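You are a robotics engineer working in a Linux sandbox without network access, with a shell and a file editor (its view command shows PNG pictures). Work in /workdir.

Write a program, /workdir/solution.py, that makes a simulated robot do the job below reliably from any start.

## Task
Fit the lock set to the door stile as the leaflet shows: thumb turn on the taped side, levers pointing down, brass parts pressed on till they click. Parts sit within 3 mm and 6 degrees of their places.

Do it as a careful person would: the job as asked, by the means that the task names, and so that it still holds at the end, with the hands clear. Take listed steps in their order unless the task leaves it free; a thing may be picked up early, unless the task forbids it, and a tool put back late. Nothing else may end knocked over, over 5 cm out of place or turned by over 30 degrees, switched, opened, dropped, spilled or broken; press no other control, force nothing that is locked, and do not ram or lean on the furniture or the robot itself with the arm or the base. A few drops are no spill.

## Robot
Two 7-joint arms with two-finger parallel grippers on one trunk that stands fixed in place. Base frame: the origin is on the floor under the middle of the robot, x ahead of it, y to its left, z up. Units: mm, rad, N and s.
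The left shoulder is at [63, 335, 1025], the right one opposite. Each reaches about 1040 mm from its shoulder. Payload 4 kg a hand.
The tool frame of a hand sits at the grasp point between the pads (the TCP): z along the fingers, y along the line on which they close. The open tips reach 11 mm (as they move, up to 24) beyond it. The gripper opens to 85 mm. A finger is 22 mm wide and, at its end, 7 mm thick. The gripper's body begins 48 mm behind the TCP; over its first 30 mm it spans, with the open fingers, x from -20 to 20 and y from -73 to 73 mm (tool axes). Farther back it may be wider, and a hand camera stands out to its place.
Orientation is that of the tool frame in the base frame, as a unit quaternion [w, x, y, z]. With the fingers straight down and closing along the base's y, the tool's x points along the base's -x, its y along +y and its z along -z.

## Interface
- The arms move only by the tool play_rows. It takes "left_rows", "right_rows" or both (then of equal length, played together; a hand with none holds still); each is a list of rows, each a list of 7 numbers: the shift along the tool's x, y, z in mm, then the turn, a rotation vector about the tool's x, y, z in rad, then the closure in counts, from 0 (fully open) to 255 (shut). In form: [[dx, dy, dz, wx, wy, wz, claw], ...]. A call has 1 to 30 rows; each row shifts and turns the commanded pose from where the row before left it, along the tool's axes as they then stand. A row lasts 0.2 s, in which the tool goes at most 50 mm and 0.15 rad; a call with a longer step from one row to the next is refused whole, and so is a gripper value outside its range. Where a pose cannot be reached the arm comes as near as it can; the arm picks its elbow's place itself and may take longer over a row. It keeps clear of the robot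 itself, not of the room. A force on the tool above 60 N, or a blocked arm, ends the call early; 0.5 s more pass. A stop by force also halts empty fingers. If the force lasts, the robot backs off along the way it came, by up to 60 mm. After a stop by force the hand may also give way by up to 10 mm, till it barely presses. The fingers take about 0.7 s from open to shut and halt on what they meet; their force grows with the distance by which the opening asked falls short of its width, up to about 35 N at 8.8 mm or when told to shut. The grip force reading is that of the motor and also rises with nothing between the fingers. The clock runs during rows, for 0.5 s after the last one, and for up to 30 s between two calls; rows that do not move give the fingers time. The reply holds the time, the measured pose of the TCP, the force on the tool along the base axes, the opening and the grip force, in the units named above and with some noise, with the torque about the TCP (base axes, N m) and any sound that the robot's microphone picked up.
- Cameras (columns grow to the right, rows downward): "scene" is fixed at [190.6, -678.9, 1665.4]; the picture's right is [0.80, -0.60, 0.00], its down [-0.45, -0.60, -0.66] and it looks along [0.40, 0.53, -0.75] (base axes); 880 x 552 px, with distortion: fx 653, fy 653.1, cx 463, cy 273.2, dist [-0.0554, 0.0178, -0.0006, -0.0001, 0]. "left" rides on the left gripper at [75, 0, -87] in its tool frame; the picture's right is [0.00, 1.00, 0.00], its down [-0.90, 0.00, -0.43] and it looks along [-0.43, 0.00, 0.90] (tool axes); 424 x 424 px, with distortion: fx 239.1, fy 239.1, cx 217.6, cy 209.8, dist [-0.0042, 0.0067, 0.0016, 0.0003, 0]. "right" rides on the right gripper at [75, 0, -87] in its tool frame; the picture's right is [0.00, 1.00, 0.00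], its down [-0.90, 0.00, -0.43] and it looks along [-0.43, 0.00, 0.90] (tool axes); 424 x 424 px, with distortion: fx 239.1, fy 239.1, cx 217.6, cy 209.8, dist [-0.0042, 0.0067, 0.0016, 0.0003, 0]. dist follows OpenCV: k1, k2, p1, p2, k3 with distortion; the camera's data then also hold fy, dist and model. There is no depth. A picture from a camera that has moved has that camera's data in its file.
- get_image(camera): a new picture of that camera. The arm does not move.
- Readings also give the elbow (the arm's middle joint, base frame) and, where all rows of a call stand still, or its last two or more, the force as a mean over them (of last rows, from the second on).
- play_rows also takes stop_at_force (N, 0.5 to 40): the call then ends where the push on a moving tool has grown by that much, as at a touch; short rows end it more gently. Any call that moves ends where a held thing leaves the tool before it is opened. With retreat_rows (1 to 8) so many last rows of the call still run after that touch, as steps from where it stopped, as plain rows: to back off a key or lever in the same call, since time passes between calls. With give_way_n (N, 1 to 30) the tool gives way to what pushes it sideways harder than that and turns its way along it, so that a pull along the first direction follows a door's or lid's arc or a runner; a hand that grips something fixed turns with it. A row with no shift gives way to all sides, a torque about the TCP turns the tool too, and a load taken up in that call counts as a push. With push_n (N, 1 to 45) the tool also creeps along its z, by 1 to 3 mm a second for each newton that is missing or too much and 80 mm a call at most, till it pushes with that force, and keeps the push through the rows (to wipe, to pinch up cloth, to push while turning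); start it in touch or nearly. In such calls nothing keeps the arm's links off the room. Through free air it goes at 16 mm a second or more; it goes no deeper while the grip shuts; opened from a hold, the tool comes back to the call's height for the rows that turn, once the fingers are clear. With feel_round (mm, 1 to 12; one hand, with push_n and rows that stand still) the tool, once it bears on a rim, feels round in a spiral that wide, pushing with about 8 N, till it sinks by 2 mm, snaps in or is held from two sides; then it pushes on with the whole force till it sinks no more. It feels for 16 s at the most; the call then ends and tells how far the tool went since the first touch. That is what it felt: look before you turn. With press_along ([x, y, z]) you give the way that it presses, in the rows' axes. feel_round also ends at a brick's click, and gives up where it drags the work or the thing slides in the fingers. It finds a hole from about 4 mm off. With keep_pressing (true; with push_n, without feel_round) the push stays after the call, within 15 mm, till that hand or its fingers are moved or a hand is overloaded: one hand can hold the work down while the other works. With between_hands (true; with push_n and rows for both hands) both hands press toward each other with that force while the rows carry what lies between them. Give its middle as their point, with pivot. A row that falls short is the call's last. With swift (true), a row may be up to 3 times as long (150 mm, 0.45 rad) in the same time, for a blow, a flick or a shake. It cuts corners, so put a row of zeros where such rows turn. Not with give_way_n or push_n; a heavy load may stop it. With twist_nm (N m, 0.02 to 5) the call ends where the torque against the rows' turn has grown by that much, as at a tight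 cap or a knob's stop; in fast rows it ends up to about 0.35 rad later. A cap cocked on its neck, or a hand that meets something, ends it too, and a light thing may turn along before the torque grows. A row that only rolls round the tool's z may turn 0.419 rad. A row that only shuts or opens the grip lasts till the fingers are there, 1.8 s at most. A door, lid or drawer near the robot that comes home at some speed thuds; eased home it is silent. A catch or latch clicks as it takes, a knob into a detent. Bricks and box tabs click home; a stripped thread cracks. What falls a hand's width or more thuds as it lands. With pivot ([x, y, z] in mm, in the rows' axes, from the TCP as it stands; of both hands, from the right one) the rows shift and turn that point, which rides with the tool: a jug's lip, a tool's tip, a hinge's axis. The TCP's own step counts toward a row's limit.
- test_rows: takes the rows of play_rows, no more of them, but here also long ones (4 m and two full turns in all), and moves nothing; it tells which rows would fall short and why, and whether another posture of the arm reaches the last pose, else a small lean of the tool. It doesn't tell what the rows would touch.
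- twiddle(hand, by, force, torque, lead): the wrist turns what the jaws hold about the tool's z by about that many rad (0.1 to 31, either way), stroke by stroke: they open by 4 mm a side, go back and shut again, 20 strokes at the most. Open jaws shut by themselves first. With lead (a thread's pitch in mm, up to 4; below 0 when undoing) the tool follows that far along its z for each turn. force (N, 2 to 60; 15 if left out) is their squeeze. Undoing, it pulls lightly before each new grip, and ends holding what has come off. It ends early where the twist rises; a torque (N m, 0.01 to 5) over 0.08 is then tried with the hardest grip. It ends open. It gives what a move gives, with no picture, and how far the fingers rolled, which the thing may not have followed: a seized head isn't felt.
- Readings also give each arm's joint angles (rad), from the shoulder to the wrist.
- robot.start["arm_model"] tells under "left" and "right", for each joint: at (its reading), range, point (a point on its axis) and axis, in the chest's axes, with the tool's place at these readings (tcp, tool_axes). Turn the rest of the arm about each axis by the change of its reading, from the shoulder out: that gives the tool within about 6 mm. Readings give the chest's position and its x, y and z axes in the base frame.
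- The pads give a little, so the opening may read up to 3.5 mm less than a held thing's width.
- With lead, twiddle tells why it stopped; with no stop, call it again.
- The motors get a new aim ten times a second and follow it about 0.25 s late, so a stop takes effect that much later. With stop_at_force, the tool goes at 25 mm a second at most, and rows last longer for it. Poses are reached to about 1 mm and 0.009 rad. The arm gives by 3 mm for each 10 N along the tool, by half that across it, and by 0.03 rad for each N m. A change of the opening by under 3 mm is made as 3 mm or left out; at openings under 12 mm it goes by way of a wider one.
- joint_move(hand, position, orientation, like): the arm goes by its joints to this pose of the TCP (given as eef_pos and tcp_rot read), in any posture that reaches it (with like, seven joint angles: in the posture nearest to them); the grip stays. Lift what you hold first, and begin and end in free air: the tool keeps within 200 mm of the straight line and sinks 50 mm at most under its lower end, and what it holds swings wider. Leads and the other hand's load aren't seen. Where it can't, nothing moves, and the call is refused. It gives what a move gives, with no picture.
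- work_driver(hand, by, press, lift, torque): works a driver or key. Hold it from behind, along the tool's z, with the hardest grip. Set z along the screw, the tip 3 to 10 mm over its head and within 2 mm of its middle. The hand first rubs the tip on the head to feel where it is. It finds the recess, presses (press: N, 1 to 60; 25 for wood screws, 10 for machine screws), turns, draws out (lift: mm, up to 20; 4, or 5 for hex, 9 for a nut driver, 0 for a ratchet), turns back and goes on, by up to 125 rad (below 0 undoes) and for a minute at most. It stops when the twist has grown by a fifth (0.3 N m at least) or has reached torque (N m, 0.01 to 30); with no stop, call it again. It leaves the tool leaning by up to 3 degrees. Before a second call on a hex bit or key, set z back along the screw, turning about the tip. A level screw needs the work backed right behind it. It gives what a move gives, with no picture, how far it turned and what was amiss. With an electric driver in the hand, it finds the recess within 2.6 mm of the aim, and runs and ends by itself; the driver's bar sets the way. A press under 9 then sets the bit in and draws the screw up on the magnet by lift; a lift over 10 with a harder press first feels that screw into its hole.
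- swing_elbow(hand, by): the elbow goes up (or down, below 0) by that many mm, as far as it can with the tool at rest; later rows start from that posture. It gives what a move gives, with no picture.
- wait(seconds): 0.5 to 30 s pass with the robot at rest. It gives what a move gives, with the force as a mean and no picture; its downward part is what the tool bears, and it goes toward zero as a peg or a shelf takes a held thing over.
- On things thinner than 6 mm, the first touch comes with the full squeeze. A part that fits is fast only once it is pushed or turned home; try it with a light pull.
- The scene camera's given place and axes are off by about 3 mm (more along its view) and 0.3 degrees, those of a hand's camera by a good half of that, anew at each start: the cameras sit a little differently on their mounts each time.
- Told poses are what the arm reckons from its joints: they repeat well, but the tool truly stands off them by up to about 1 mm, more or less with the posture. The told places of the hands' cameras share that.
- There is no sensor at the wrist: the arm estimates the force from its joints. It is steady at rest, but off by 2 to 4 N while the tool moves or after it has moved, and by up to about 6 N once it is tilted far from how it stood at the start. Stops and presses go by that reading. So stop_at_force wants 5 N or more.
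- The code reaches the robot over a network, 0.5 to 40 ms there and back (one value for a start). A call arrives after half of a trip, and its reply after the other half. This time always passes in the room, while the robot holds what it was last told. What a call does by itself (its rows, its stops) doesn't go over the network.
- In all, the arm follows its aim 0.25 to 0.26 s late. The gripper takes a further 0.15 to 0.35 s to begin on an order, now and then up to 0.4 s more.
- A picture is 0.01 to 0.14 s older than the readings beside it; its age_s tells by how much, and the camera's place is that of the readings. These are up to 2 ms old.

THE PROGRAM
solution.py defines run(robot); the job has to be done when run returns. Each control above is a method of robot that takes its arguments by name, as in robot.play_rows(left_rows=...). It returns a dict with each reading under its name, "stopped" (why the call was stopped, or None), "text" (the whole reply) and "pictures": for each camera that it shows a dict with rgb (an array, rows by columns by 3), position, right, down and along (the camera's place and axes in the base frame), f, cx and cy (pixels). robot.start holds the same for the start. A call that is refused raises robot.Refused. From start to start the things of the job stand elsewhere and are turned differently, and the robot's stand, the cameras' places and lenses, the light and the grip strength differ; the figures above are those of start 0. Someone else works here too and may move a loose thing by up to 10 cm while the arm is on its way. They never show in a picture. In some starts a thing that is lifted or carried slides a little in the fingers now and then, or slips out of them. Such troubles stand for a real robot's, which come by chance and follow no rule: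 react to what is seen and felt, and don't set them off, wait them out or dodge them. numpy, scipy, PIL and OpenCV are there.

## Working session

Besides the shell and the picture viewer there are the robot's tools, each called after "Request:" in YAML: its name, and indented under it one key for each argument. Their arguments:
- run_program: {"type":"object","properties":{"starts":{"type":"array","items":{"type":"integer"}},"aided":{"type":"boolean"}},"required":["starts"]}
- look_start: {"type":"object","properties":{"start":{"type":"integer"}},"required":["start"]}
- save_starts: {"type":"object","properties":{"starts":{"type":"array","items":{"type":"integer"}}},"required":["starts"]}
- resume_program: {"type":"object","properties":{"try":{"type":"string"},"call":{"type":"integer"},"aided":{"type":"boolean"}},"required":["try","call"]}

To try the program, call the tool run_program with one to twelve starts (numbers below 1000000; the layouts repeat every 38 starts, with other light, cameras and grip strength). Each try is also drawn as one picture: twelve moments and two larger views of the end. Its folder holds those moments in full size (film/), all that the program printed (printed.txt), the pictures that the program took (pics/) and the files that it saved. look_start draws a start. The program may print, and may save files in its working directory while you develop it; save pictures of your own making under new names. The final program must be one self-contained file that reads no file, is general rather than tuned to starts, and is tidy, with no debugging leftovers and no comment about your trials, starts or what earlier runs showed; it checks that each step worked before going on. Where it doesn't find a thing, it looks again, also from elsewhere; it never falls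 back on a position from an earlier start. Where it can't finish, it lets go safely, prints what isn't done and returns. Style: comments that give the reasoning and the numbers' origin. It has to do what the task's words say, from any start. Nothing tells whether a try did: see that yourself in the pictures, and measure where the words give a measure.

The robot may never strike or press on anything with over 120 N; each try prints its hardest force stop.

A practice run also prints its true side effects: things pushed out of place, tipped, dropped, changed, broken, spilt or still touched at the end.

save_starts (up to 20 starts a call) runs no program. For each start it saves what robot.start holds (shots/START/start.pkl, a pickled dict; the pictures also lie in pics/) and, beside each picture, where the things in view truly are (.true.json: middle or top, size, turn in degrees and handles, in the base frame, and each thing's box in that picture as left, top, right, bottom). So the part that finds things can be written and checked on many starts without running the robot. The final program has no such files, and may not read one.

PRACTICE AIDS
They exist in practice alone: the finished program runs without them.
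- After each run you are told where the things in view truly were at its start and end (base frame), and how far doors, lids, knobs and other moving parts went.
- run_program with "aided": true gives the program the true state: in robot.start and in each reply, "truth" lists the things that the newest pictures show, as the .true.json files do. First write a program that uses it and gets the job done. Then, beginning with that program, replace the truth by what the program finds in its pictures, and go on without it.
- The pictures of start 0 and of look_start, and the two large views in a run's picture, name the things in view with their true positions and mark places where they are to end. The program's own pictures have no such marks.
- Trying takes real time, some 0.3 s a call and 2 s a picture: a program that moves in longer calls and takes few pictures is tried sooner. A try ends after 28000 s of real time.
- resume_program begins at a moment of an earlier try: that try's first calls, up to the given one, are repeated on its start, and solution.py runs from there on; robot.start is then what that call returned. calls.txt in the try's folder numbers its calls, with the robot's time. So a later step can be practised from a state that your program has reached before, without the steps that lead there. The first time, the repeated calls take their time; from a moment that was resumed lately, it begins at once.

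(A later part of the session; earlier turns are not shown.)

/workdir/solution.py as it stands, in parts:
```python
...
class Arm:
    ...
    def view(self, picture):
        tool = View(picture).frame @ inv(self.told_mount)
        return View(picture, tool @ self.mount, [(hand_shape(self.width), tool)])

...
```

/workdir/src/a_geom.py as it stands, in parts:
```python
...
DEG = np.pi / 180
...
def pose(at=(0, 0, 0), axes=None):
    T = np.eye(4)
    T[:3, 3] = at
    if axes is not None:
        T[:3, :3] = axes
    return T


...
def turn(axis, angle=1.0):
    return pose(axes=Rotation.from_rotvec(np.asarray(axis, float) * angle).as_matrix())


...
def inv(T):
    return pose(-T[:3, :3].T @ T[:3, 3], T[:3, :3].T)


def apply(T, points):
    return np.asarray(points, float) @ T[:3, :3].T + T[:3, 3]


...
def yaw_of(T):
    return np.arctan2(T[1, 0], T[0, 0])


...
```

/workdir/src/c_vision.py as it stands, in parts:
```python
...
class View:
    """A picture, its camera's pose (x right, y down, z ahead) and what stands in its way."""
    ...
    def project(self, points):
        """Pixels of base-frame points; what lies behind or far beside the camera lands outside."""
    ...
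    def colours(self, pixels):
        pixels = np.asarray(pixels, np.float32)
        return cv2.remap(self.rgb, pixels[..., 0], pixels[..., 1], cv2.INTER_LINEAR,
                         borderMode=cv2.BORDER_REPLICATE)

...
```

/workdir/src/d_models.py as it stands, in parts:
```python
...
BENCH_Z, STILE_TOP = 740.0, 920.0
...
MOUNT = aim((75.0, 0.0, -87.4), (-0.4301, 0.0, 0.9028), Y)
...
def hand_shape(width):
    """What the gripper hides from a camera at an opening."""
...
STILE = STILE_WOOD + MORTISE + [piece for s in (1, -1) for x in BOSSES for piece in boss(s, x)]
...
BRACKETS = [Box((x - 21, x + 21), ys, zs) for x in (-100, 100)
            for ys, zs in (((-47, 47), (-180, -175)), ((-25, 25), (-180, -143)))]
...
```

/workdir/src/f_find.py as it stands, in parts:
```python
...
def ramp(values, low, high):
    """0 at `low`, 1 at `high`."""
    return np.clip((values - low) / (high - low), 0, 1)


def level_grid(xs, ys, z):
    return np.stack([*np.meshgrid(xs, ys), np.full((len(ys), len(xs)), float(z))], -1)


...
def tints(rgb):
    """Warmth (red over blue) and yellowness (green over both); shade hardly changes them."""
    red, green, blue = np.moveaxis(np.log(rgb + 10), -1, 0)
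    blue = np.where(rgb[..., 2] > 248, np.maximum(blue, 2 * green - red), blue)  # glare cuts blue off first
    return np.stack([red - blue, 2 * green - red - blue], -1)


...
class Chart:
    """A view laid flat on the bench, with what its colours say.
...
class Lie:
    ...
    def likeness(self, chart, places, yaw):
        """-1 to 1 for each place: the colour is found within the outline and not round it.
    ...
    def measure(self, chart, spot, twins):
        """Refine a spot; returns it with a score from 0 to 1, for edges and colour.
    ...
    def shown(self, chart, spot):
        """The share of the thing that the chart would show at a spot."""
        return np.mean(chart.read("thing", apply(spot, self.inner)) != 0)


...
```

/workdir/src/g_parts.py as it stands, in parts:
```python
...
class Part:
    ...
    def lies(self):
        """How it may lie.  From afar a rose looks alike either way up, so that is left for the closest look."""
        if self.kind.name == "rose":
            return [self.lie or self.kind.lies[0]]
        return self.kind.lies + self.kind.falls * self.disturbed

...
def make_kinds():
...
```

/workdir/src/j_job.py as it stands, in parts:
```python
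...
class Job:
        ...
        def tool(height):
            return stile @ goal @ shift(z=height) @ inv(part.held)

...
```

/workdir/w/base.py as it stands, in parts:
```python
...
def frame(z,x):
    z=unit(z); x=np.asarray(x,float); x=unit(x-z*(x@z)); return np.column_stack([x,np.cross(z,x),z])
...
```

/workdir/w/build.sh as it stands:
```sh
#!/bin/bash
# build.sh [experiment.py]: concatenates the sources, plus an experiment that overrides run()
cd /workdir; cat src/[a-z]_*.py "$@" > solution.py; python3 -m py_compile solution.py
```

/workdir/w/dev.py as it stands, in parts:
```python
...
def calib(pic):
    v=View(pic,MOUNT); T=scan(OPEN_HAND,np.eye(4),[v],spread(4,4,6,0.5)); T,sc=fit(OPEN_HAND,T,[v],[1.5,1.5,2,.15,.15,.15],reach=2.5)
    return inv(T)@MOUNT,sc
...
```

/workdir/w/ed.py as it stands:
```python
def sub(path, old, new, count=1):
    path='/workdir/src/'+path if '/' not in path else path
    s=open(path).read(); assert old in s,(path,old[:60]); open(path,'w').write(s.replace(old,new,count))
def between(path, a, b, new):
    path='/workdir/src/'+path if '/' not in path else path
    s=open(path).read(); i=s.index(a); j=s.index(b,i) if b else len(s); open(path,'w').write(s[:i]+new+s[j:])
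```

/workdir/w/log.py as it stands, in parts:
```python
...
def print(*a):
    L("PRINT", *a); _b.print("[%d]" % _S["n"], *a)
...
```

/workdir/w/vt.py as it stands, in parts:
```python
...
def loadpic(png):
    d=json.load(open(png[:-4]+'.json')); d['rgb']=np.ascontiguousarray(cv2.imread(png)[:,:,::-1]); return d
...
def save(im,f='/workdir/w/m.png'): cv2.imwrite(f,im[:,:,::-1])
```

```bash
cd /workdir; ls runs/067_start625/pics/*.png | xargs -n1 basename | tr '\n' ' '; cat src/f_find.py
```

```text
000_left.png 000_right.png 000_scene.png 004_left.png 008_right.png 009_scene.png 013_left.png 018_right.png 022_left.png 027_right.png 031_left.png 035_right.png 039_left.png 043_right.png 049_left.png 053_left.png 066_left.png 072_left.png 074_right.png 077_left.png 079_right.png 103_right.png 108_left.png 112_right.png 117_right.png 121_right.png 124_right.png 128_right.png 131_right.png 136_right.png 142_right.png 146_right.png 149_right.png 153_right.png 156_right.png 160_right.png 163_right.png 167_left.png 170_left.png 173_left.png 177_left.png 180_left.png 183_right.png 186_right.png 190_right.png 195_right.png 198_right.png 201_right.png 205_right.png 208_right.png 211_right.png 215_right.png 218_right.png 221_right.png 224_right.png 229_left.png 233_left.png 236_left.png 240_left.png 243_left.png 246_right.png 249_right.png 254_right.png 257_right.png 260_right.png 264_right.png 268_right.png 271_right.png 274_right.png 277_right.png 281_right.png 284_right.png 287_right.png 290_right.png 293_left.png 297_left.png 300_left.png 303_left.png 306_left.png 309_right.png 314_right.png 317_right.png 320_right.png 323_right.png 327_right.png 330_right.png 333_right.png 336_right.png 339_right.png 343_right.png 346_right.png 349_right.png 352_left.png 355_left.png 358_left.png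 363_left.png 366_left.png 369_right.png 373_right.png 376_right.png 380_right.png # ---------------------------------------------------------------------------
# Finding.  Colour tells roughly where a thing may lie, its edges tell exactly.
# ---------------------------------------------------------------------------

def ramp(values, low, high):
    """0 at `low`, 1 at `high`."""
    return np.clip((values - low) / (high - low), 0, 1)


def level_grid(xs, ys, z):
    return np.stack([*np.meshgrid(xs, ys), np.full((len(ys), len(xs)), float(z))], -1)


def spaced(points, count):
    """Some of the points, each as far as can be from those before it."""
    chosen, far = [], -np.linalg.norm(points - points.mean(0), axis=1)
    for _ in range(count):
        chosen.append(points[far.argmax()])
        away = np.linalg.norm(points - chosen[-1], axis=1)
        far = away if len(chosen) == 1 else np.minimum(far, away)
    return np.array(chosen)


def edge_points(model):
    return np.vstack([points for solid in model for points, _ in solid.edges(1e3 * (X + Y + Z), 3.0)])


def tints(rgb):
    """Warmth (red over blue) and yellowness (green over both); shade hardly changes them."""
    red, green, blue = np.moveaxis(np.log(rgb + 10), -1, 0)
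    blue = np.where(rgb[..., 2] > 248, np.maximum(blue, 2 * green - red), blue)  # glare cuts blue off first
    return np.stack([red - blue, 2 * green - red - blue], -1)


def on_bench(stile, points, margin):
    """Which points lie over the bench, at least `margin` from its edges."""
    level = apply(inv(stile), points)[..., :2]
    return np.all((level > BENCH.low[:2] + margin) & (level < BENCH.high[:2] - margin), axis=-1)


class Chart:
    """A view laid flat on the bench, with what its colours say.

    Against the blue bench, steel has a warmth of 0.15 to 0.3, the more the bluer the bench comes
    out, and wood at least 0.2 above that.  Yellowness is 0 for steel, 0.07 for wood, up to 0.5 for
    brass and under -0.15 for red.  The maps hold 1 for yes, -1 for no and 0 where the bench isn't seen.
    """

    CELL = 2.0

    def __init__(self, view, stile, screens):
        self.view, self.screens = view, screens
        self.corner = stile[:2, 3] - (500, 800)
        points = level_grid(*(self.corner[i] + np.arange(0, size, self.CELL) for i, size in enumerate((1100, 1600))), BENCH_Z)
        self.seen = on_bench(stile, points, 5)
        self.seen[self.seen] = view.sees(points[self.seen], screens)
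        tint = tints(view.colours(view.project(points)))
        shown = tint[self.seen] if self.seen.any() else np.zeros((1, 2))
        bench = np.median(shown[shown[:, 0] <= np.percentile(shown[:, 0], 10) + 0.06], axis=0)
        warmth, yellow = np.moveaxis(tint - bench, -1, 0)
        steel = np.clip(0.11 - 0.5 * bench[0], 0.15, 0.3)
        thing = ramp(warmth, 0.32 * steel, 0.7 * steel)
        wood = ramp(warmth - steel, 0.12, 0.25) * ramp(np.abs(yellow - 0.09 * warmth), 0.2, 0.1)
        shares = {"thing": thing, "metal": thing * (1 - wood), "red": ramp(yellow, -0.05, -0.15)}
        self.maps = {name: ((2 * share - 1) * self.seen).astype(np.float32) for name, share in shares.items()}
        # Places to search: every 3 mm, as a spindle is 6 mm wide.
        places = level_grid(*(self.corner[i] + np.arange(0, size, 3.0) for i, size in enumerate((1100, 1600))), BENCH_Z)
        self.places = places[on_bench(stile, places, 0)]

    def read(self, name, points):
        eye = self.view.eye
        stretch = (eye[2] - BENCH_Z) / np.maximum(eye[2] - points[..., 2:], 1)
        cells = np.rint((eye[:2] + (points[..., :2] - eye[:2]) * stretch - self.corner) / self.CELL).astype(int)
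        rows, columns = self.seen.shape
        return self.maps[name][np.clip(cells[..., 1], 0, rows - 1), np.clip(cells[..., 0], 0, columns - 1)]


class Lie:
    """One way for a model to lie: its pose T over a spot on the bench, and probes in and round it.

    Its outline from above repeats `repeats` times in a turn (0: it is round); `twins` are the
    turns (degrees) among which its edges then decide.  `stand` is the height of the wooden thing
    that bears it, if any, and `wood` the share of its surround which that fills; `askew` is by how
    many mm and degrees something may prop it up; `red` is whether its top has to be red, or mustn't be.
    """

    def __init__(self, model, T, repeats=1, twins=(0,), stand=0.0, wood=0.0, askew=0.1, red=None):
        self.model, self.T, self.twins = posed(model, T), T, twins
        self.stand, self.wood, self.askew, self.red = stand, wood, askew, red
        self.colour = "metal" if stand else "thing"
        corners = edge_points(self.model)
        low, high = corners.min(0) - 12, corners.max(0) + 12
        points = level_grid(np.arange(low[0], high[0]), np.arange(low[1], high[1]), 0)
        overhead = 1e6 * Z
        covered = hidden(self.model, np.eye(4), overhead, points - Z)
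        for z in np.arange(max(low[2], 0), high[2], 3.0):
            points[hidden(self.model, np.eye(4), overhead, points * (1, 1, 0) + z * Z), 2] = z
        inward = ndimage.distance_transform_edt(covered)
        outward, nearest = ndimage.distance_transform_edt(~covered, return_indices=True)
        points[..., 2] = points[..., 2][tuple(nearest)]
        self.inner = spaced(points[(inward >= 3) & (inward <= 5)], 40)
        # Brass throws a coloured halo on the bench, so the outer probes keep well off it.
        self.outer = spaced(points[np.abs(outward - (7 if stand else 10)) <= 1], 40)
        # Neighbouring turns differ by 5 mm at the far end.
        step = 5 / np.linalg.norm(self.inner[:, :2], axis=1).max()
        self.yaws = np.arange(0, 2 * np.pi / repeats, step) if repeats else [0.0]
        self.slide = max(8, 0.2 * np.ptp(corners[:, 0]))  # a long thing's place is least sure along it

    def likeness(self, chart, places, yaw):
        """-1 to 1 for each place: the colour is found within the outline and not round it.

        Up to a third of the probes may be out of sight without loss.
        """
        inner, outer = (chart.read(self.colour, places[:, None] + apply(turn(Z, yaw), probes))
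                        for probes in (self.inner, self.outer))
        inner, outer = (values.mean(1) / np.maximum((values != 0).mean(1), 2 / 3) for values in (inner, outer))
        return (inner - outer) / 2

    def guesses(self, chart, count):
        """The likeliest spots (poses on the bench)."""
        places = chart.places
        scores, yaws = np.zeros(len(places)), np.zeros(len(places))
        for yaw in self.yaws:
            probes = apply(turn(Z, yaw), self.inner[:4])
            keep = np.flatnonzero(chart.read(self.colour, places + probes[0]) > 0.3)
            keep = keep[chart.read(self.colour, places[keep, None] + probes).mean(1) > 0.2]
            score = self.likeness(chart, places[keep], yaw)
            better = score > scores[keep]
            scores[keep[better]], yaws[keep[better]] = score[better], yaw
        for _ in range(count):
            best = scores.argmax()
            if scores[best] < 0.35:
                return
            yield pose(places[best]) @ turn(Z, yaws[best])
            scores[np.linalg.norm(places - places[best], axis=1) < 25] = 0

    def centred(self, chart, spot):
        """The middle of the nearby spots that fit the colours best; highlights don't mislead this."""
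        places = spot[:3, 3] + spread(self.slide, 8, 0, 1.0)[:, :3, 3] @ spot[:3, :3].T
        yaws = yaw_of(spot) + (self.yaws[1] * np.linspace(-1.5, 1.5, 7) if len(self.yaws) > 1 else np.zeros(1))
        scores = np.array([self.likeness(chart, places, yaw) for yaw in yaws])
        weights = np.exp((scores - scores.max()) / 0.03)
        place = np.average(places, 0, weights.sum(0))
        return pose((*place[:2], BENCH_Z)) @ turn(Z, np.average(yaws, 0, weights.sum(1)))

    def measure(self, chart, spot, twins):
        """Refine a spot; returns it with a score from 0 to 1, for edges and colour.

        The red knob, 21 mm up, is what tells the indicator from the thumb turn and from its own back.
        """
        spot, found = self.centred(chart, spot), []
        step = 10 * DEG if len(self.yaws) == 1 else 1 * DEG
        changes = spread(self.slide // 3, 2, 0, 1.0, [turn(Z, a * step) for a in (0, -1, 1)])
        for twin in twins:
            T = scan(self.model, spot @ turn(Z, twin * DEG), [chart.view], changes, chart.screens)
            # One view tells height and tilt poorly, so they are left free only if it doesn't fit as it is.
            for askew in sorted({0.1, self.askew}):
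                slack = (2, 2, max(askew, 0.7), askew, askew, 5)
                found.append(fit(self.model, T, [chart.view], slack, max(askew, 3.0), chart.screens))
                if found[-1][1] > 0.78:
                    break
        spot, share = max(found, key=lambda item: item[1])
        red = bool(chart.read("red", apply(spot, circle(shift(z=21), 4, 2)[0])).mean() > 0)
        return spot, share * self.likeness(chart, spot[None, :3, 3], yaw_of(spot))[0] * (self.red in (None, red))

    def odds(self, chart, spot):
        """A weight that decides between like lies on and off a stand, by the wood seen round the spot."""
        probes = apply(spot, self.outer * (1, 1, 0) + self.stand * Z)
        wood = np.mean(chart.read("thing", probes) - chart.read("metal", probes)) / 2
        return 0.6 + min(0.6 * wood / self.wood, 0.6) if self.stand else 1.0

    def shown(self, chart, spot):
        """The share of the thing that the chart would show at a spot."""
        return np.mean(chart.read("thing", apply(spot, self.inner)) != 0)


def stile_guesses(view):
    """Places where the level of the stile's top shows a dark slot between two light wooden rims."""
    points = level_grid(np.arange(200, 1100, 2.0), np.arange(-600, 600, 2.0), STILE_TOP)
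    rgb = view.colours(view.project(points))
    light = np.log(rgb[..., 0] + 20)
    rim = cv2.blur(light, (100, 3))
    merit = np.minimum(np.roll(rim, 8, 0), np.roll(rim, -8, 0)) - cv2.blur(light, (50, 4))
    merit *= cv2.blur(view.sees(points).astype(np.float32), (100, 20)) > 0.5
    merit *= cv2.blur(tints(rgb)[..., 0], (100, 20)) > 0.03
    for _ in range(2):
        i, j = np.unravel_index(merit.argmax(), merit.shape)
        merit[max(i - 15, 0):i + 15, max(j - 40, 0):j + 40] = 0
        yield pose(points[i, j])


def find_stile(views):
    """The stile's pose and the share of its outline that lies on edges."""
    changes = spread(24, 6, 0, 2, [turn(Z, a * DEG) for a in (0, -2, 2, -4, 4)])
    return max((fit(STILE, scan(STILE, T, [view], changes), views, (3, 3, 0.3, 0.05, 0.05, 3), reach=4)
                for view in views for T in stile_guesses(view)), key=lambda found: found[1])


def taped_side(views, stile):
    """The face (1: left, -1: right) from which the blue tape laps onto the top; wood is warmer by 0.5 or more."""
    probes = apply(stile, [level_grid((-116, -111, -106), side * np.array([10, 13, 16]), 0).reshape(-1, 3) for side in (1, -1)])
    for view in views:
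        left, right = np.median(tints(view.colours(view.project(probes)))[..., 0], axis=1)
        if view.sees(probes).all() and abs(left - right) > 0.25:
            return 1 if left < right else -1
    raise Trouble("the tape wasn't found")


def find_leaflet(charts, stile):
    """The leaflet's pose, or None: paper lies just within its lower and side edges, bench just outside."""
    along, up = np.linspace(-200, 200, 17), np.linspace(20, 200, 6)
    inner = apply(SHEET_FRAME, [(0, y, 12) for y in along] + [(0, s * 200, z) for s in (1, -1) for z in up])
    outer = apply(SHEET_FRAME, [(0, y, -12) for y in along] + [(0, s * 226, z) for s in (1, -1) for z in up])
    places = apply(stile, level_grid(np.arange(0, 400, 8), np.arange(-520, 520, 8), -180).reshape(-1, 3))
    best = 0.6, None
    for yaw in np.arange(-30, 31, 3) * DEG:
        score = 0
        for chart in charts:
            paper, bench = (chart.read("thing", places[:, None] + apply(turn(Z, yaw), probes)) for probes in (inner, outer))
            score += ((paper > 0.5) & (bench < -0.5)).mean(1) - 0.5 * (paper < -0.5).mean(1)
        best = max(best, (score.max(), pose(places[score.argmax()]) @ turn(Z, yaw)), key=lambda item: item[0])
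    if best[1] is None:
        return None
    views, screens = [chart.view for chart in charts], charts[0].screens
    T = scan(LEAFLET, best[1], views, spread(12, 12, 0, 2, [turn(Z, a * DEG) for a in (0, -1, 1, -2, 2)]), screens)
    return fit(LEAFLET, T, views, (4, 4, 0.5, 0.1, 1, 1), 3.0, screens)[0]
```

View /workdir/runs/067_start625/film.png

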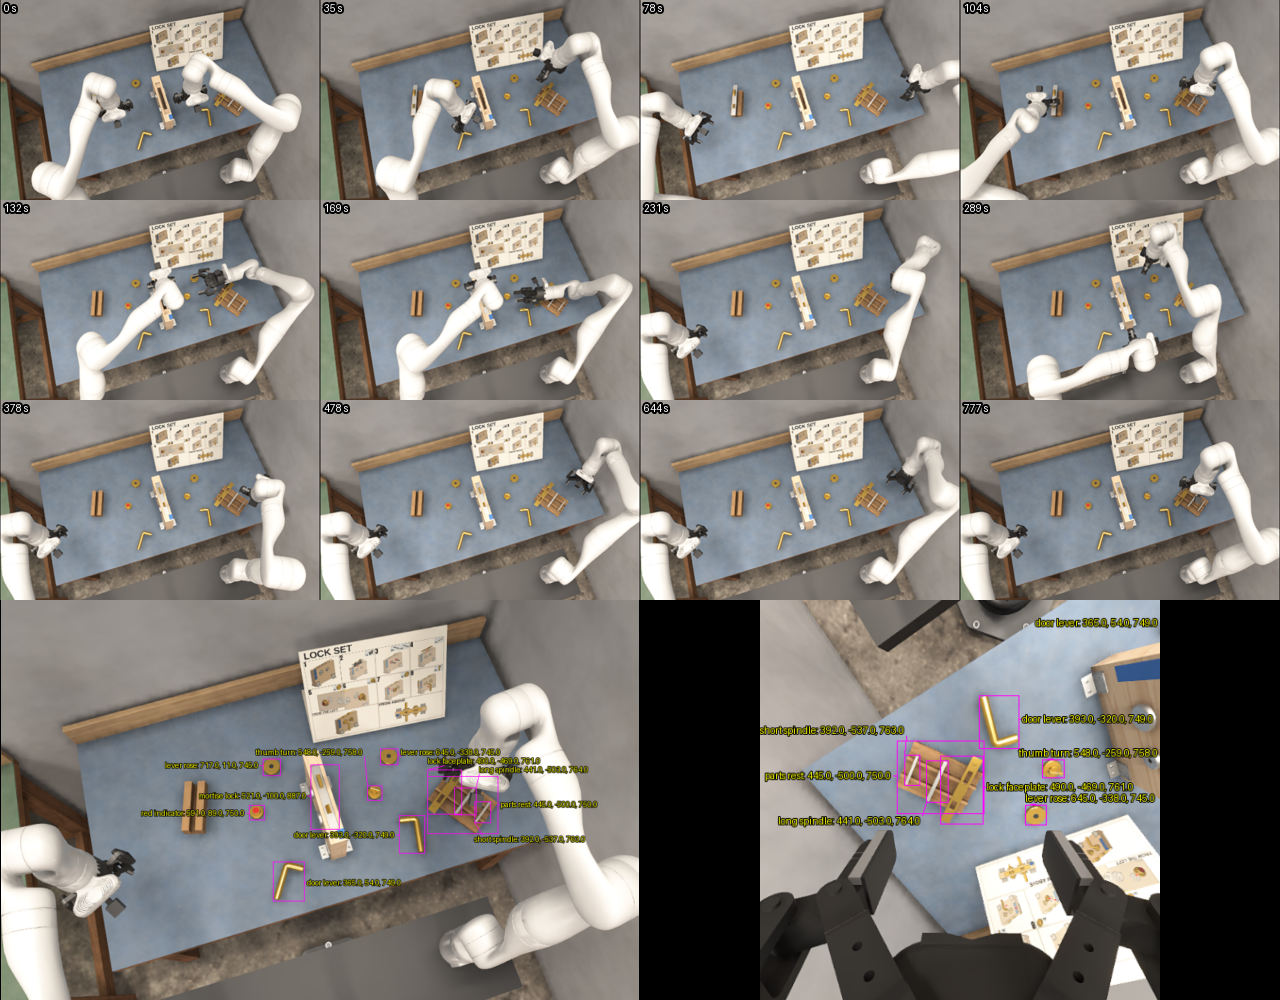

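```bash
cd /workdir/w; cat > t625.py <<'E'
from dev import *
from PIL import Image
d='/workdir/runs/067_start625'
kinds=make_kinds(); S=pose((520,-100,920))
mount={h:calib(loadpic(f'{d}/pics/000_{h}.png'))[0] for h in('left','right')}
ims=[]
for n in (8,35,43,103,112,117,121,124,128,131,136,142,146):
    pic=loadpic(f'{d}/pics/{n:03d}_right.png'); tool=View(pic).frame@inv(MOUNT); v=View(pic,tool@mount['right'],[(hand_shape(85),tool)])
    ch=Chart(v,S,[(STILE+BRACKETS,S)])
    pts=level_grid(*(ch.corner[i] + np.arange(0, size, 2.) for i, size in enumerate((1100, 1600))), BENCH_Z)
    sh=tints(v.colours(v.project(pts)))[ch.seen]; bench=np.median(sh[sh[:,0]<=np.percentile(sh[:,0],10)+.06],axis=0)
    o=f'{n} eye {np.round(v.eye)} bench {bench}'
    for name,p in (('short spindle',(392,-537)),('long spindle',(441,-503))):
        lie=kinds[name].lies[0]; spot=pose((*p,740))@turn(Z,-55*DEG)
        if lie.shown(ch,spot)<.3: continue
        t=tints(v.colours(v.project(apply(spot,lie.inner)[None])))[0]-bench; t2=tints(v.colours(v.project(apply(spot,lie.outer)[None])))[0]-bench
        sp,sc=lie.measure(ch,spot,(0,))
        o+=f' | {name[:2]} in {np.median(t,0)} out {np.median(t2,0)} like {lie.likeness(ch,sp[None,:3,3],yaw_of(sp))[0]:.2f} sc {sc:.2f} {np.round(sp[:2,3])}'
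    print(o,flush=True)
    if n in (8,43,112,117,121,124): ims.append(np.asarray(pic['rgb']))
Image.fromarray(np.vstack([np.hstack(ims[:3]),np.hstack(ims[3:])]).astype(np.uint8)).save('/tmp/m.png')
E
OMP_NUM_THREADS=1 python t625.py; sed -n 180,215p ../src/g_parts.py
```

```text
8 eye [ 520. -339. 1259.] bench [-0.05 -0.02] | sh in [0.25 0.01] out [0.71 0.06] like 0.97 sc 0.77 [ 391. -536.] | lo in [0.22 0.02] out [0.72 0.06] like 0.99 sc 0.81 [ 440. -502.]
35 eye [ 408. -538. 1159.] bench [-0.04 -0.02] | sh in [0.05 0.02] out [0.66 0.07] like 0.33 sc 0.27 [ 392. -536.] | lo in [0.05 0.02] out [0.65 0.07] like 0.01 sc 0.01 [ 441. -502.]
43 eye [ 637. -498. 1159.] bench [-0.05 -0.02] | lo in [0.09 0.02] out [0.58 0.04] like 0.42 sc 0.29 [ 440. -502.]
103 eye [ 516. -378.  962.] bench [-0.04 -0.02]
112 eye [ 397. -459. 1122.] bench [-0.05 -0.02] | sh in [0.21 0.01] out [0.77 0.07] like 1.00 sc 0.91 [ 391. -536.] | lo in [0.18 0.02] out [0.73 0.06] like 0.83 sc 0.78 [ 440. -501.]
117 eye [ 407. -564. 1016.] bench [-0.05 -0.02] | sh in [0.05 0.02] out [0.66 0.08] like 0.05 sc 0.04 [ 391. -537.] | lo in [0.05 0.02] out [0.67 0.07] like -0.05 sc -0.03 [ 440. -502.]
121 eye [ 391. -535. 1160.] bench [-0.04 -0.02] | sh in [0.11 0.05] out [0.68 0.07] like 1.00 sc 0.87 [ 392. -536.] | lo in [0.09 0.05] out [0.68 0.07] like 0.71 sc 0.61 [ 441. -502.]
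124 eye [ 496. -683.  961.] bench [-0.04 -0.02] | sh in [0.1  0.03] out [0.69 0.07] like 0.89 sc 0.82 [ 391. -538.] | lo in [0.1  0.03] out [0.69 0.06] like 0.87 sc 0.55 [ 441. -503.]
128 eye [ 446. -717.  962.] bench [-0.04 -0.02] | sh in [0.04 0.02] out [0.7  0.06] like 0.01 sc 0.01 [ 391. -537.] | lo in [0.04 0.02] out [0.68 0.06] like 0.10 sc 0.08 [ 440. -503.]
131 eye [ 545. -649.  962.] bench [-0.04 -0.02] | sh in [0.04 0.02] out [0.67 0.07] like -0.01 sc -0.01 [ 392. -537.] | lo in [0.04 0.02] out [0.67 0.06] like 0.00 sc 0.00 [ 441. -503.]
136 eye [ 482. -663.  892.] bench [-0.04 -0.02] | sh in [0.04 0.02] out [0.69 0.06] like 0.07 sc 0.06 [ 392. -537.] | lo in [0.04 0.02] out [0.7  0.07] like 0.09 sc 0.07 [ 441. -503.]
142 eye [ 393. -537. 1159.] bench [-0.04 -0.02] | sh in [0.09 0.05] out [0.72 0.08] like 0.71 sc 0.65 [ 391. -537.] | lo in [0.05 0.02] out [0.69 0.07] like 0.11 sc 0.10 [ 441. -503.]
146 eye [ 221. -537. 1123.] bench [-0.05 -0.02] | sh in [0.14 0.07] out [0.74 0.09] like 1.00 sc 0.72 [ 391. -537.] | lo in [0.2  0.03] out [0.74 0.08] like 0.95 sc 0.61 [ 440. -504.]
def make_kinds():
    lever_flat = [shift(z=9.4) @ aim((0, 0, 0), side * Y, X) @ shift(45, 0, -29) for side in (1, -1)]
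    lever_propped = shift(45, 0, 3.7) @ turn(Y, -23 * DEG)  # on the socket's rim and the handle's end
    lock_flat = [shift(0, -side * 30, 12) @ turn(X, side * LOCK_TILT * DEG) for side in (1, -1)]
    kinds = [
        Kind("lock", LOCK, [Lie(LOCK, shift(z=89), 2, (0, 180), stand=40, wood=0.45)],
             [Lie(LOCK, shift(z=81), 2, (0, 180))] + [Lie(LOCK + HUBS, T, askew=1.5) for T in lock_flat],
             pinches((37, 0, 1.5), -Z, Y, 9.6, (15, -15, 25, -25, 35, -35, 45, -45), final=True)
             + pivot_pinches(Y) + pivot_pinches(-Y),
             entry=90, buttons=buttons((0, 0, 0)), clicks=False, peek=60, least=0.25),
        spindle_kind("long spindle", LONG_SPINDLE, 54, 8, short=5),
        spindle_kind("short spindle", SHORT_SPINDLE, 38, 6, short=14),
        Kind("faceplate", FACEPLATE, [Lie(FACEPLATE, shift(z=RAIL_TOP + 3), 2, (0, 180), stand=RAIL_TOP, wood=0.55)],
             [Lie(FACEPLATE, shift(z=3), 2, (0, 180))],
             pinches((42, 0, -6), -Z, Y, 24, (0, 15, -15, 25, -25), final=True)
             + pinches((0, 0, -6), -Z, Y, 24, (0, 15, -15, 25, -25), 0.4, final=True)
             + pinches((0, 0, -2.5), -Z, Y, 24, (0, 10, -10), 1.0, final=True),
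             entry=25, short=8, buttons=buttons((-5, 0, 0)), least=0.5),
        Kind("indicator", INDICATOR, [Lie(INDICATOR, np.eye(4), 0, red=True)],
             [Lie(INDICATOR, shift(z=21) @ UPSIDE_DOWN, 0, red=False), tipped(INDICATOR, 20.1, 9.2, 11.8, 20.6)],
             pinches((0, 0, 10.4), -Z, Y, 24.2, final=True) + rim_pinches(20.1, Y), rolls(24),
             entry=20, buttons=buttons((0, 0, 21)), least=0.35),
        Kind("thumb turn", THUMB_TURN, [Lie(THUMB_TURN, np.eye(4), 0, range(0, 180, 30), red=False)],
             [tipped(THUMB_TURN, 20.1, 9.2, 3.8, 36.3, np.pi / 2), tipped(THUMB_TURN, 20.1, 9.2, 14.7, 36.3)],
             blade_pinches() + rim_pinches(20.1, X) + rim_pinches(20.1, Y)
             + [grip for roll in rolls(12)[:6] for grip in pinches((0, 0, 1.8), -Z, roll[:3, 0], 40.2)], rolls(2),
             entry=20, buttons=buttons((0, 0, 36.3)), least=0.35),
        Kind("rose", ROSE, [Lie(ROSE, np.eye(4), 0)], [Lie(ROSE, shift(z=10) @ UPSIDE_DOWN, 0)],
             pinches((0, 0, 1.8), -Z, Y, 50.2, final=True) + pinches((0, 0, 8.2), Z, Y, 50.2), rolls(24),
             entry=37, buttons=buttons((0, 0, 10), 20), least=0.4),
        # A lever is taken up by its handle and passed to the other hand, which holds it along the neck.
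        Kind("lever", LEVER, [Lie(LEVER, T) for T in lever_flat], [Lie(LEVER, lever_propped, askew=6.0)],
             pinches((-3, 0, 21), -Z, Y, 18.8, (0, 15, -15), final=True)
             + [grip for side in (1, -1) for grip in lever_pinches(side * Y)],
             entry=28, buttons=buttons((-2, 0, 57)), least=0.3),
        Kind("rest", REST, [Lie(REST, np.eye(4), 2)], least=0.25)]
```

View /tmp/m.png

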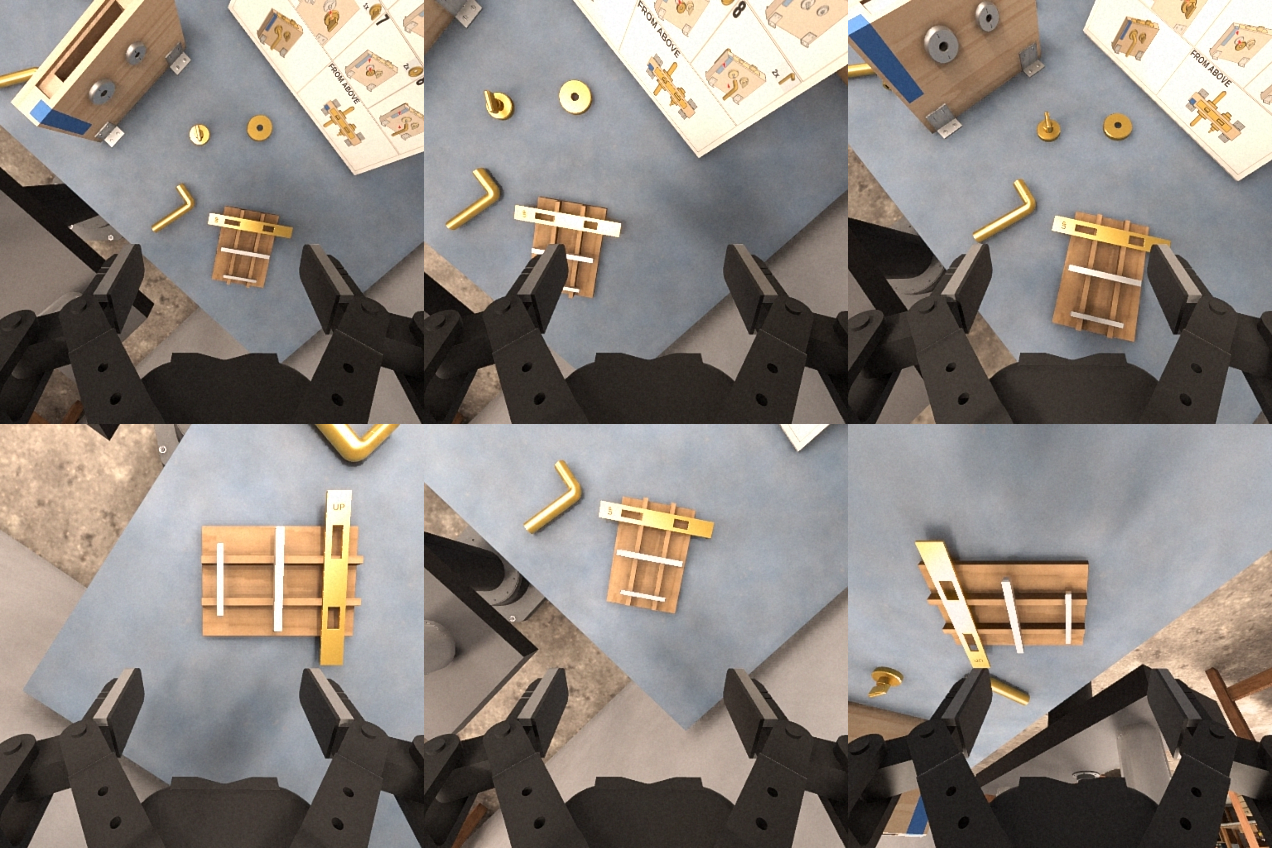

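```bash
cd /workdir/w; cp ../solution.py solution_067.py; cat > e16.py <<'E'
from ed import sub
sub('f_find.py','''    brass and under -0.15 for red.  The maps hold 1 for yes, -1 for no and 0 where the bench isn't seen.
''','''    brass and under -0.15 for red.  Metal that glares is cut off at white, which under a warm light
    has the bench's own tint; it is told by its brightness.
    The maps hold 1 for yes, -1 for no and 0 where the bench isn't seen.
''')
sub('f_find.py','''        tint = tints(view.colours(view.project(points)))
        shown = tint[self.seen] if''','''        rgb = view.colours(view.project(points))
        tint = tints(rgb)
        shown = tint[self.seen] if''')
sub('f_find.py','''        thing = ramp(warmth, 0.32 * steel, 0.7 * steel)
''','''        thing = np.maximum(ramp(warmth, 0.32 * steel, 0.7 * steel), ramp(rgb.min(-1), 215, 235))
''')
E
python e16.py; ./build.sh; OMP_NUM_THREADS=1 python t625.py | cut -c1-230; cd ..; python -c "
from PIL import Image
W=Image.new('RGB',(1280,800))
for i,s in enumerate((626,628)):
    im=Image.open(f'runs/067_start{s}/film.png'); W.paste(im.crop((0,600,1280,1000)),(0,400*i))
W.save('/tmp/m2.png')"
```

```text
8 eye [ 520. -339. 1259.] bench [-0.05 -0.02] | sh in [0.25 0.01] out [0.71 0.06] like 0.97 sc 0.77 [ 391. -536.] | lo in [0.22 0.02] out [0.72 0.06] like 0.99 sc 0.81 [ 440. -502.]
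35 eye [ 408. -538. 1159.] bench [-0.04 -0.02] | sh in [0.05 0.02] out [0.66 0.07] like 1.00 sc 0.83 [ 392. -536.] | lo in [0.05 0.02] out [0.65 0.07] like 0.93 sc 0.76 [ 441. -502.]
43 eye [ 637. -498. 1159.] bench [-0.05 -0.02] | lo in [0.09 0.02] out [0.58 0.04] like 0.63 sc 0.43 [ 440. -502.]
103 eye [ 516. -378.  962.] bench [-0.04 -0.02]
112 eye [ 397. -459. 1122.] bench [-0.05 -0.02] | sh in [0.21 0.01] out [0.77 0.07] like 1.00 sc 0.91 [ 391. -536.] | lo in [0.18 0.02] out [0.73 0.06] like 1.00 sc 0.94 [ 440. -501.]
117 eye [ 407. -564. 1016.] bench [-0.05 -0.02] | sh in [0.05 0.02] out [0.66 0.08] like 1.00 sc 0.78 [ 391. -537.] | lo in [0.05 0.02] out [0.67 0.07] like 0.94 sc 0.60 [ 440. -502.]
121 eye [ 391. -535. 1160.] bench [-0.04 -0.02] | sh in [0.11 0.05] out [0.68 0.07] like 1.00 sc 0.87 [ 392. -536.] | lo in [0.09 0.05] out [0.68 0.07] like 0.93 sc 0.80 [ 441. -502.]
124 eye [ 496. -683.  961.] bench [-0.04 -0.02] | sh in [0.1  0.03] out [0.69 0.07] like 0.96 sc 0.89 [ 391. -537.] | lo in [0.1  0.03] out [0.69 0.06] like 0.99 sc 0.63 [ 440. -503.]
128 eye [ 446. -717.  962.] bench [-0.04 -0.02] | sh in [0.04 0.02] out [0.7  0.06] like 0.96 sc 0.72 [ 392. -537.] | lo in [0.04 0.02] out [0.68 0.06] like 0.99 sc 0.75 [ 440. -503.]
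131 eye [ 545. -649.  962.] bench [-0.04 -0.02] | sh in [0.04 0.02] out [0.67 0.07] like 0.96 sc 0.68 [ 392. -537.] | lo in [0.04 0.02] out [0.67 0.06] like 0.99 sc 0.83 [ 441. -503.]
136 eye [ 482. -663.  892.] bench [-0.04 -0.02] | sh in [0.04 0.02] out [0.69 0.06] like 0.97 sc 0.86 [ 392. -537.] | lo in [0.04 0.02] out [0.7  0.07] like 0.97 sc 0.76 [ 441. -503.]
142 eye [ 393. -537. 1159.] bench [-0.04 -0.02] | sh in [0.09 0.05] out [0.72 0.08] like 1.00 sc 0.91 [ 391. -537.] | lo in [0.05 0.02] out [0.69 0.07] like 0.92 sc 0.81 [ 441. -503.]
146 eye [ 221. -537. 1123.] bench [-0.05 -0.02] | sh in [0.14 0.07] out [0.74 0.09] like 1.00 sc 0.72 [ 391. -537.] | lo in [0.2  0.03] out [0.74 0.08] like 0.95 sc 0.61 [ 440. -504.]
```

View /tmp/m2.png

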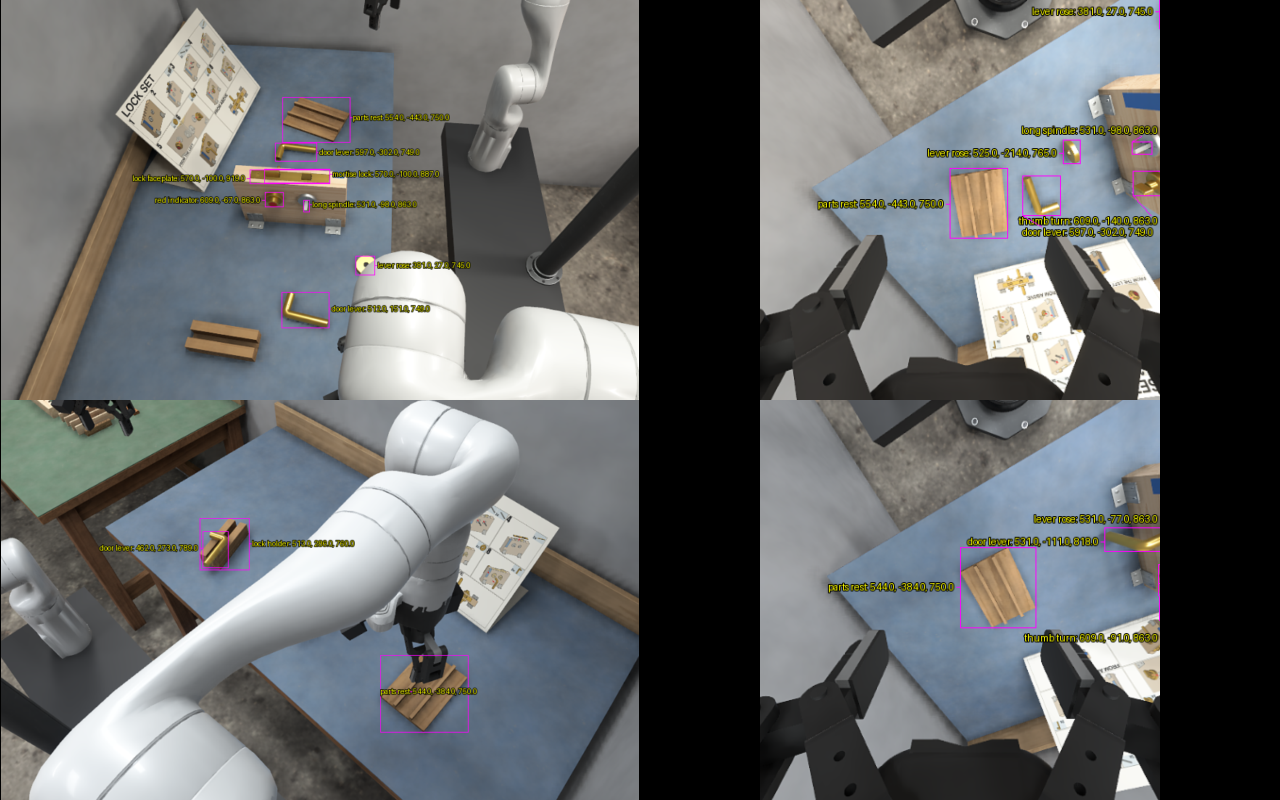

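```bash
cd /workdir; grep -n "def way_down" -A42 src/i_plan.py; grep -n "def pick" -A28 src/i_plan.py; grep -n "def lies" -B1 -A5 src/g_parts.py; grep -n "def lever_pinches" -A12 src/g_parts.py; grep -n "^HOLDER" -A2 src/d_models.py; grep -n "falls\|\.stand" src/*.py | cut -c1-170; ls runs/067_start628/pics/*.png | xargs -n1 basename | tail -48 | tr '\n' ' '
```

```text
49:    def way_down(self, arm, T, grip):
50-        """The cost of going down to a pose on the bench."""
51-        return self.cost(arm, approach(T, HOVER, 80, NEAR, 20, 0), grip) if T[2, 2] < UPRIGHT else np.inf
52-
53-    def way_in(self, arm, grip):
54-        """Cost and pose (stile's frame) of the best among the part's like poses at its place."""
55-        options = []
56-        for goal in (self.place @ like for like in self.kind.turns):
57-            heights = self.kind.entry + STAND_OFF, self.kind.entry, self.kind.short
58-            route = [self.bench.stile @ goal @ shift(z=z) @ grip.T for z in heights]
59-            route[0] = shift(y=arm.side * self.kind.peek) @ route[0]
60-            if works_on(arm, goal):
61-                options.append((self.cost(arm, route, grip) + camera_below(route[0]), goal))
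62-        return cheapest(options)
63-
64-    def meeting_places(self):
65-        """Costs and points for a hand-over, low beside the stile; its far side is for parts that must cross anyway."""
66-        side = np.sign(self.part.last[1] - self.bench.stile[1, 3])
67-        for x, y, z in itertools.product((-130, -60, 10), (150, 220, -150, -220), (-40, 30, 140)):
68-            point = apply(self.bench.stile, (x, side * y, z))
69-            yield self.room.risk(point) + (y < 0) * (0.5 if side * self.place[1, 3] < 0 else 6), point
70-
71-    def takings(self, taker, hold):
72-        """The six best ways (cost, like turn, grip) to take a part that the other hand has in a hold."""
73-        giving, ways = np.vstack([hand_balls(hold.width), hand_balls(hold.width + LEEWAY)]), []
74-        for grip in (grip for arm, grip in self.finals if arm is taker):
75-            coming = np.vstack([hand_balls(grip.width)] + [placed(T, hand_balls(grip.width + LEEWAY))
76-                                                           for T in approach(np.eye(4), 0, 25, 50)])
77-            for like in self.kind.turns:
78-                room = between(placed(inv(hold.T) @ like @ grip.T, coming), giving)
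79-                if room > 2:  # but more is better, as the part may sit 4 mm off in the hold
80-                    ways.append((self.finals[taker, grip] + 3 / room, like, grip))
81-        return sorted(ways, key=lambda way: way[0])[:6]
82-
83-    def meeting(self, giver, hold):
84-        """Cost, the giver's pose, the part's like turn and the taker's grip for a hand-over."""
85-        key = giver, hold, self.part.last[1] > self.bench.stile[1, 3]
86-        if key not in self.meetings:
87-            ways, places = [], list(self.meeting_places())
88-            for onward, like, grip in self.takings(giver.other, hold):
89-                T = inv(hold.T) @ like @ grip.T
90-                # Each hand comes from its own side, and together they point down or ahead.
91-                both = aim((0, 0, 0), Z + T[:3, 2] + 1e-3 * X, Z - T[:3, 2])
109:    def pick(self, at):
110-        """Cost, arm, grip and tool pose with which to take the part up where it lies `at`."""
111-        def least(arm, grip):
112-            onward = self.finals.get((arm, grip), HAND_OVER + min(self.finals.values()))
113-            return grip.cost + self.part.failures.count((arm, grip)) + onward
114-
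115-        options = [(np.inf,)]
116-        for arm, grip in sorted(itertools.product(self.arms, self.kind.grips), key=lambda pair: least(*pair)):
117-            if least(arm, grip) > min(option[0] for option in options) - 0.1:
118-                break
119-            poses = [at @ like @ grip.reach for like in self.kind.turns]
120-            way = cheapest((self.way_down(arm, T, grip) + grazing(T), T) for T in poses)
121-            if way:
122-                cost = way[0] + least(arm, grip)
123-                if grip.pivots:
124-                    route = righting(at, way[1])[::6]
125-                    cost += self.cost(arm, route + approach(route[-1], NEAR), grip)
126-                elif (arm, grip) not in self.finals:
127-                    cost += self.meeting(arm, grip)[0] if self.meeting(arm, grip) else RELAY - HAND_OVER
128-                options.append((cost, arm, grip, way[1]))
129-        return cheapest(options)
130-
131-    def way_out(self, arm):
132-        """Poses by which a part that has just been gripped is lifted, and then one in free air.
133-
134-        It goes straight up by 45 mm, as the lock stands 32 mm deep in its holder, but first aside
135-        where a fitted part overhangs it.  It goes on up, or back by the way the hand came.
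136-        """
137-        def route(aside, end):
85-    @property
86:    def lies(self):
87-        """How it may lie.  From afar a rose looks alike either way up, so that is left for the closest look."""
88-        if self.kind.name == "rose":
89-            return [self.lie or self.kind.lies[0]]
90-        return self.kind.lies + self.kind.falls * self.disturbed
91-
131:def lever_pinches(down):
132-    """Grips on a lever that lies flat: on its handle, also a little askew as that is round, or on its neck."""
133-    grips = pinches(NECK * Z - 60 * X + 7.5 * down, down, Z, 18.8) + pinches(20 * Z + 7.5 * down, down, X, 18.8, cost=1.0)
134-    for askew in (turn(X, a * DEG) for a in (14, -14)):
135-        grips += pinches(NECK * Z - 70 * X + 3 * apply(askew, down), apply(askew, down), askew[:3, 2], 18.8, cost=1.5)
136-    return grips
137-
138-
139-def blade_pinches():
140-    """Grips on the thumb turn's blade.  In a tight corner the hand comes 20 degrees askew; the
141-    blade then rises by 4 mm as it tips square."""
142-    grips = pinches((0, 0, 21), -Z, Y, 7.6, final=True)
143-    return grips + [Grip(grip.T, grip.width, grip.cost + 2.5, True, shift(z=32) @ turn(X, a * DEG) @ shift(z=-28) @ grip.T)
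110:HOLDER = [Box((-75, 75), (8 * s, 30 * s), (0, 40)) for s in (1, -1)]
111-
112-# Lock and faceplate: origin in the middle of the plate's top, x toward the dead bolt.
src/e_arm.py:258:            raise Trouble(f"the {self.name} arm falls short of {np.round(T[:3, 3])}")
src/f_find.py:92:        self.stand, self.wood, self.askew, self.red = stand, wood, askew, red
src/f_find.py:171:        probes = apply(spot, self.outer * (1, 1, 0) + self.stand * Z)
src/f_find.py:173:        return 0.6 + min(0.6 * wood / self.wood, 0.6) if self.stand else 1.0
src/g_parts.py:49:    lies, falls: how it is laid out, and how else it may come to lie once it has fallen
src/g_parts.py:59:    def __init__(self, name, model, lies, falls=(), grips=(), turns=(np.eye(4),), entry=0.0, short=0.0,
src/g_parts.py:61:        self.name, self.model, self.lies, self.falls, self.grips, self.turns = name, model, lies, list(falls), grips, turns
src/g_parts.py:90:        return self.kind.lies + self.kind.falls * self.disturbed
src/h_bench.py:157:                        doubt = 0.7 if lie.stand and any(part.doubted for part in alike) else 1
src/i_plan.py:158:        for lie in self.kind.lies + self.kind.falls:
src/i_plan.py:160:            # Fingers that reach past the part meet the bench first, and it falls the last few mm.
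src/i_plan.py:162:            for spots in self.bench.free_spots(self.part, lie, side) if hold[2, 2] < UPRIGHT and not lie.stand else ():
src/j_job.py:93:            lie, = part.kind.falls if is_hollow(view, part.spot) else part.kind.lies
src/j_job.py:108:            self.stand_up(part)
src/j_job.py:121:        route, upright = righting(at, arm.aimed), lock.kind.falls[0]
633_left.png 638_left.png 662_right.png 669_left.png 673_left.png 686_right.png 707_right.png 715_right.png 718_left.png 721_right.png 723_left.png 732_left.png 763_left.png 770_right.png 774_right.png 800_left.png 803_left.png 806_left.png 809_left.png 812_left.png 815_left.png 819_left.png 823_right.png 826_right.png 829_right.png 832_right.png 835_right.png 838_right.png 841_right.png 845_right.png 848_left.png 852_left.png 855_left.png 858_left.png 861_left.png 864_left.png 867_left.png 871_left.png 874_left.png 877_right.png 881_right.png 884_right.png 887_right.png 890_right.png 893_right.png 897_right.png 900_right.png 903_right.png 
```

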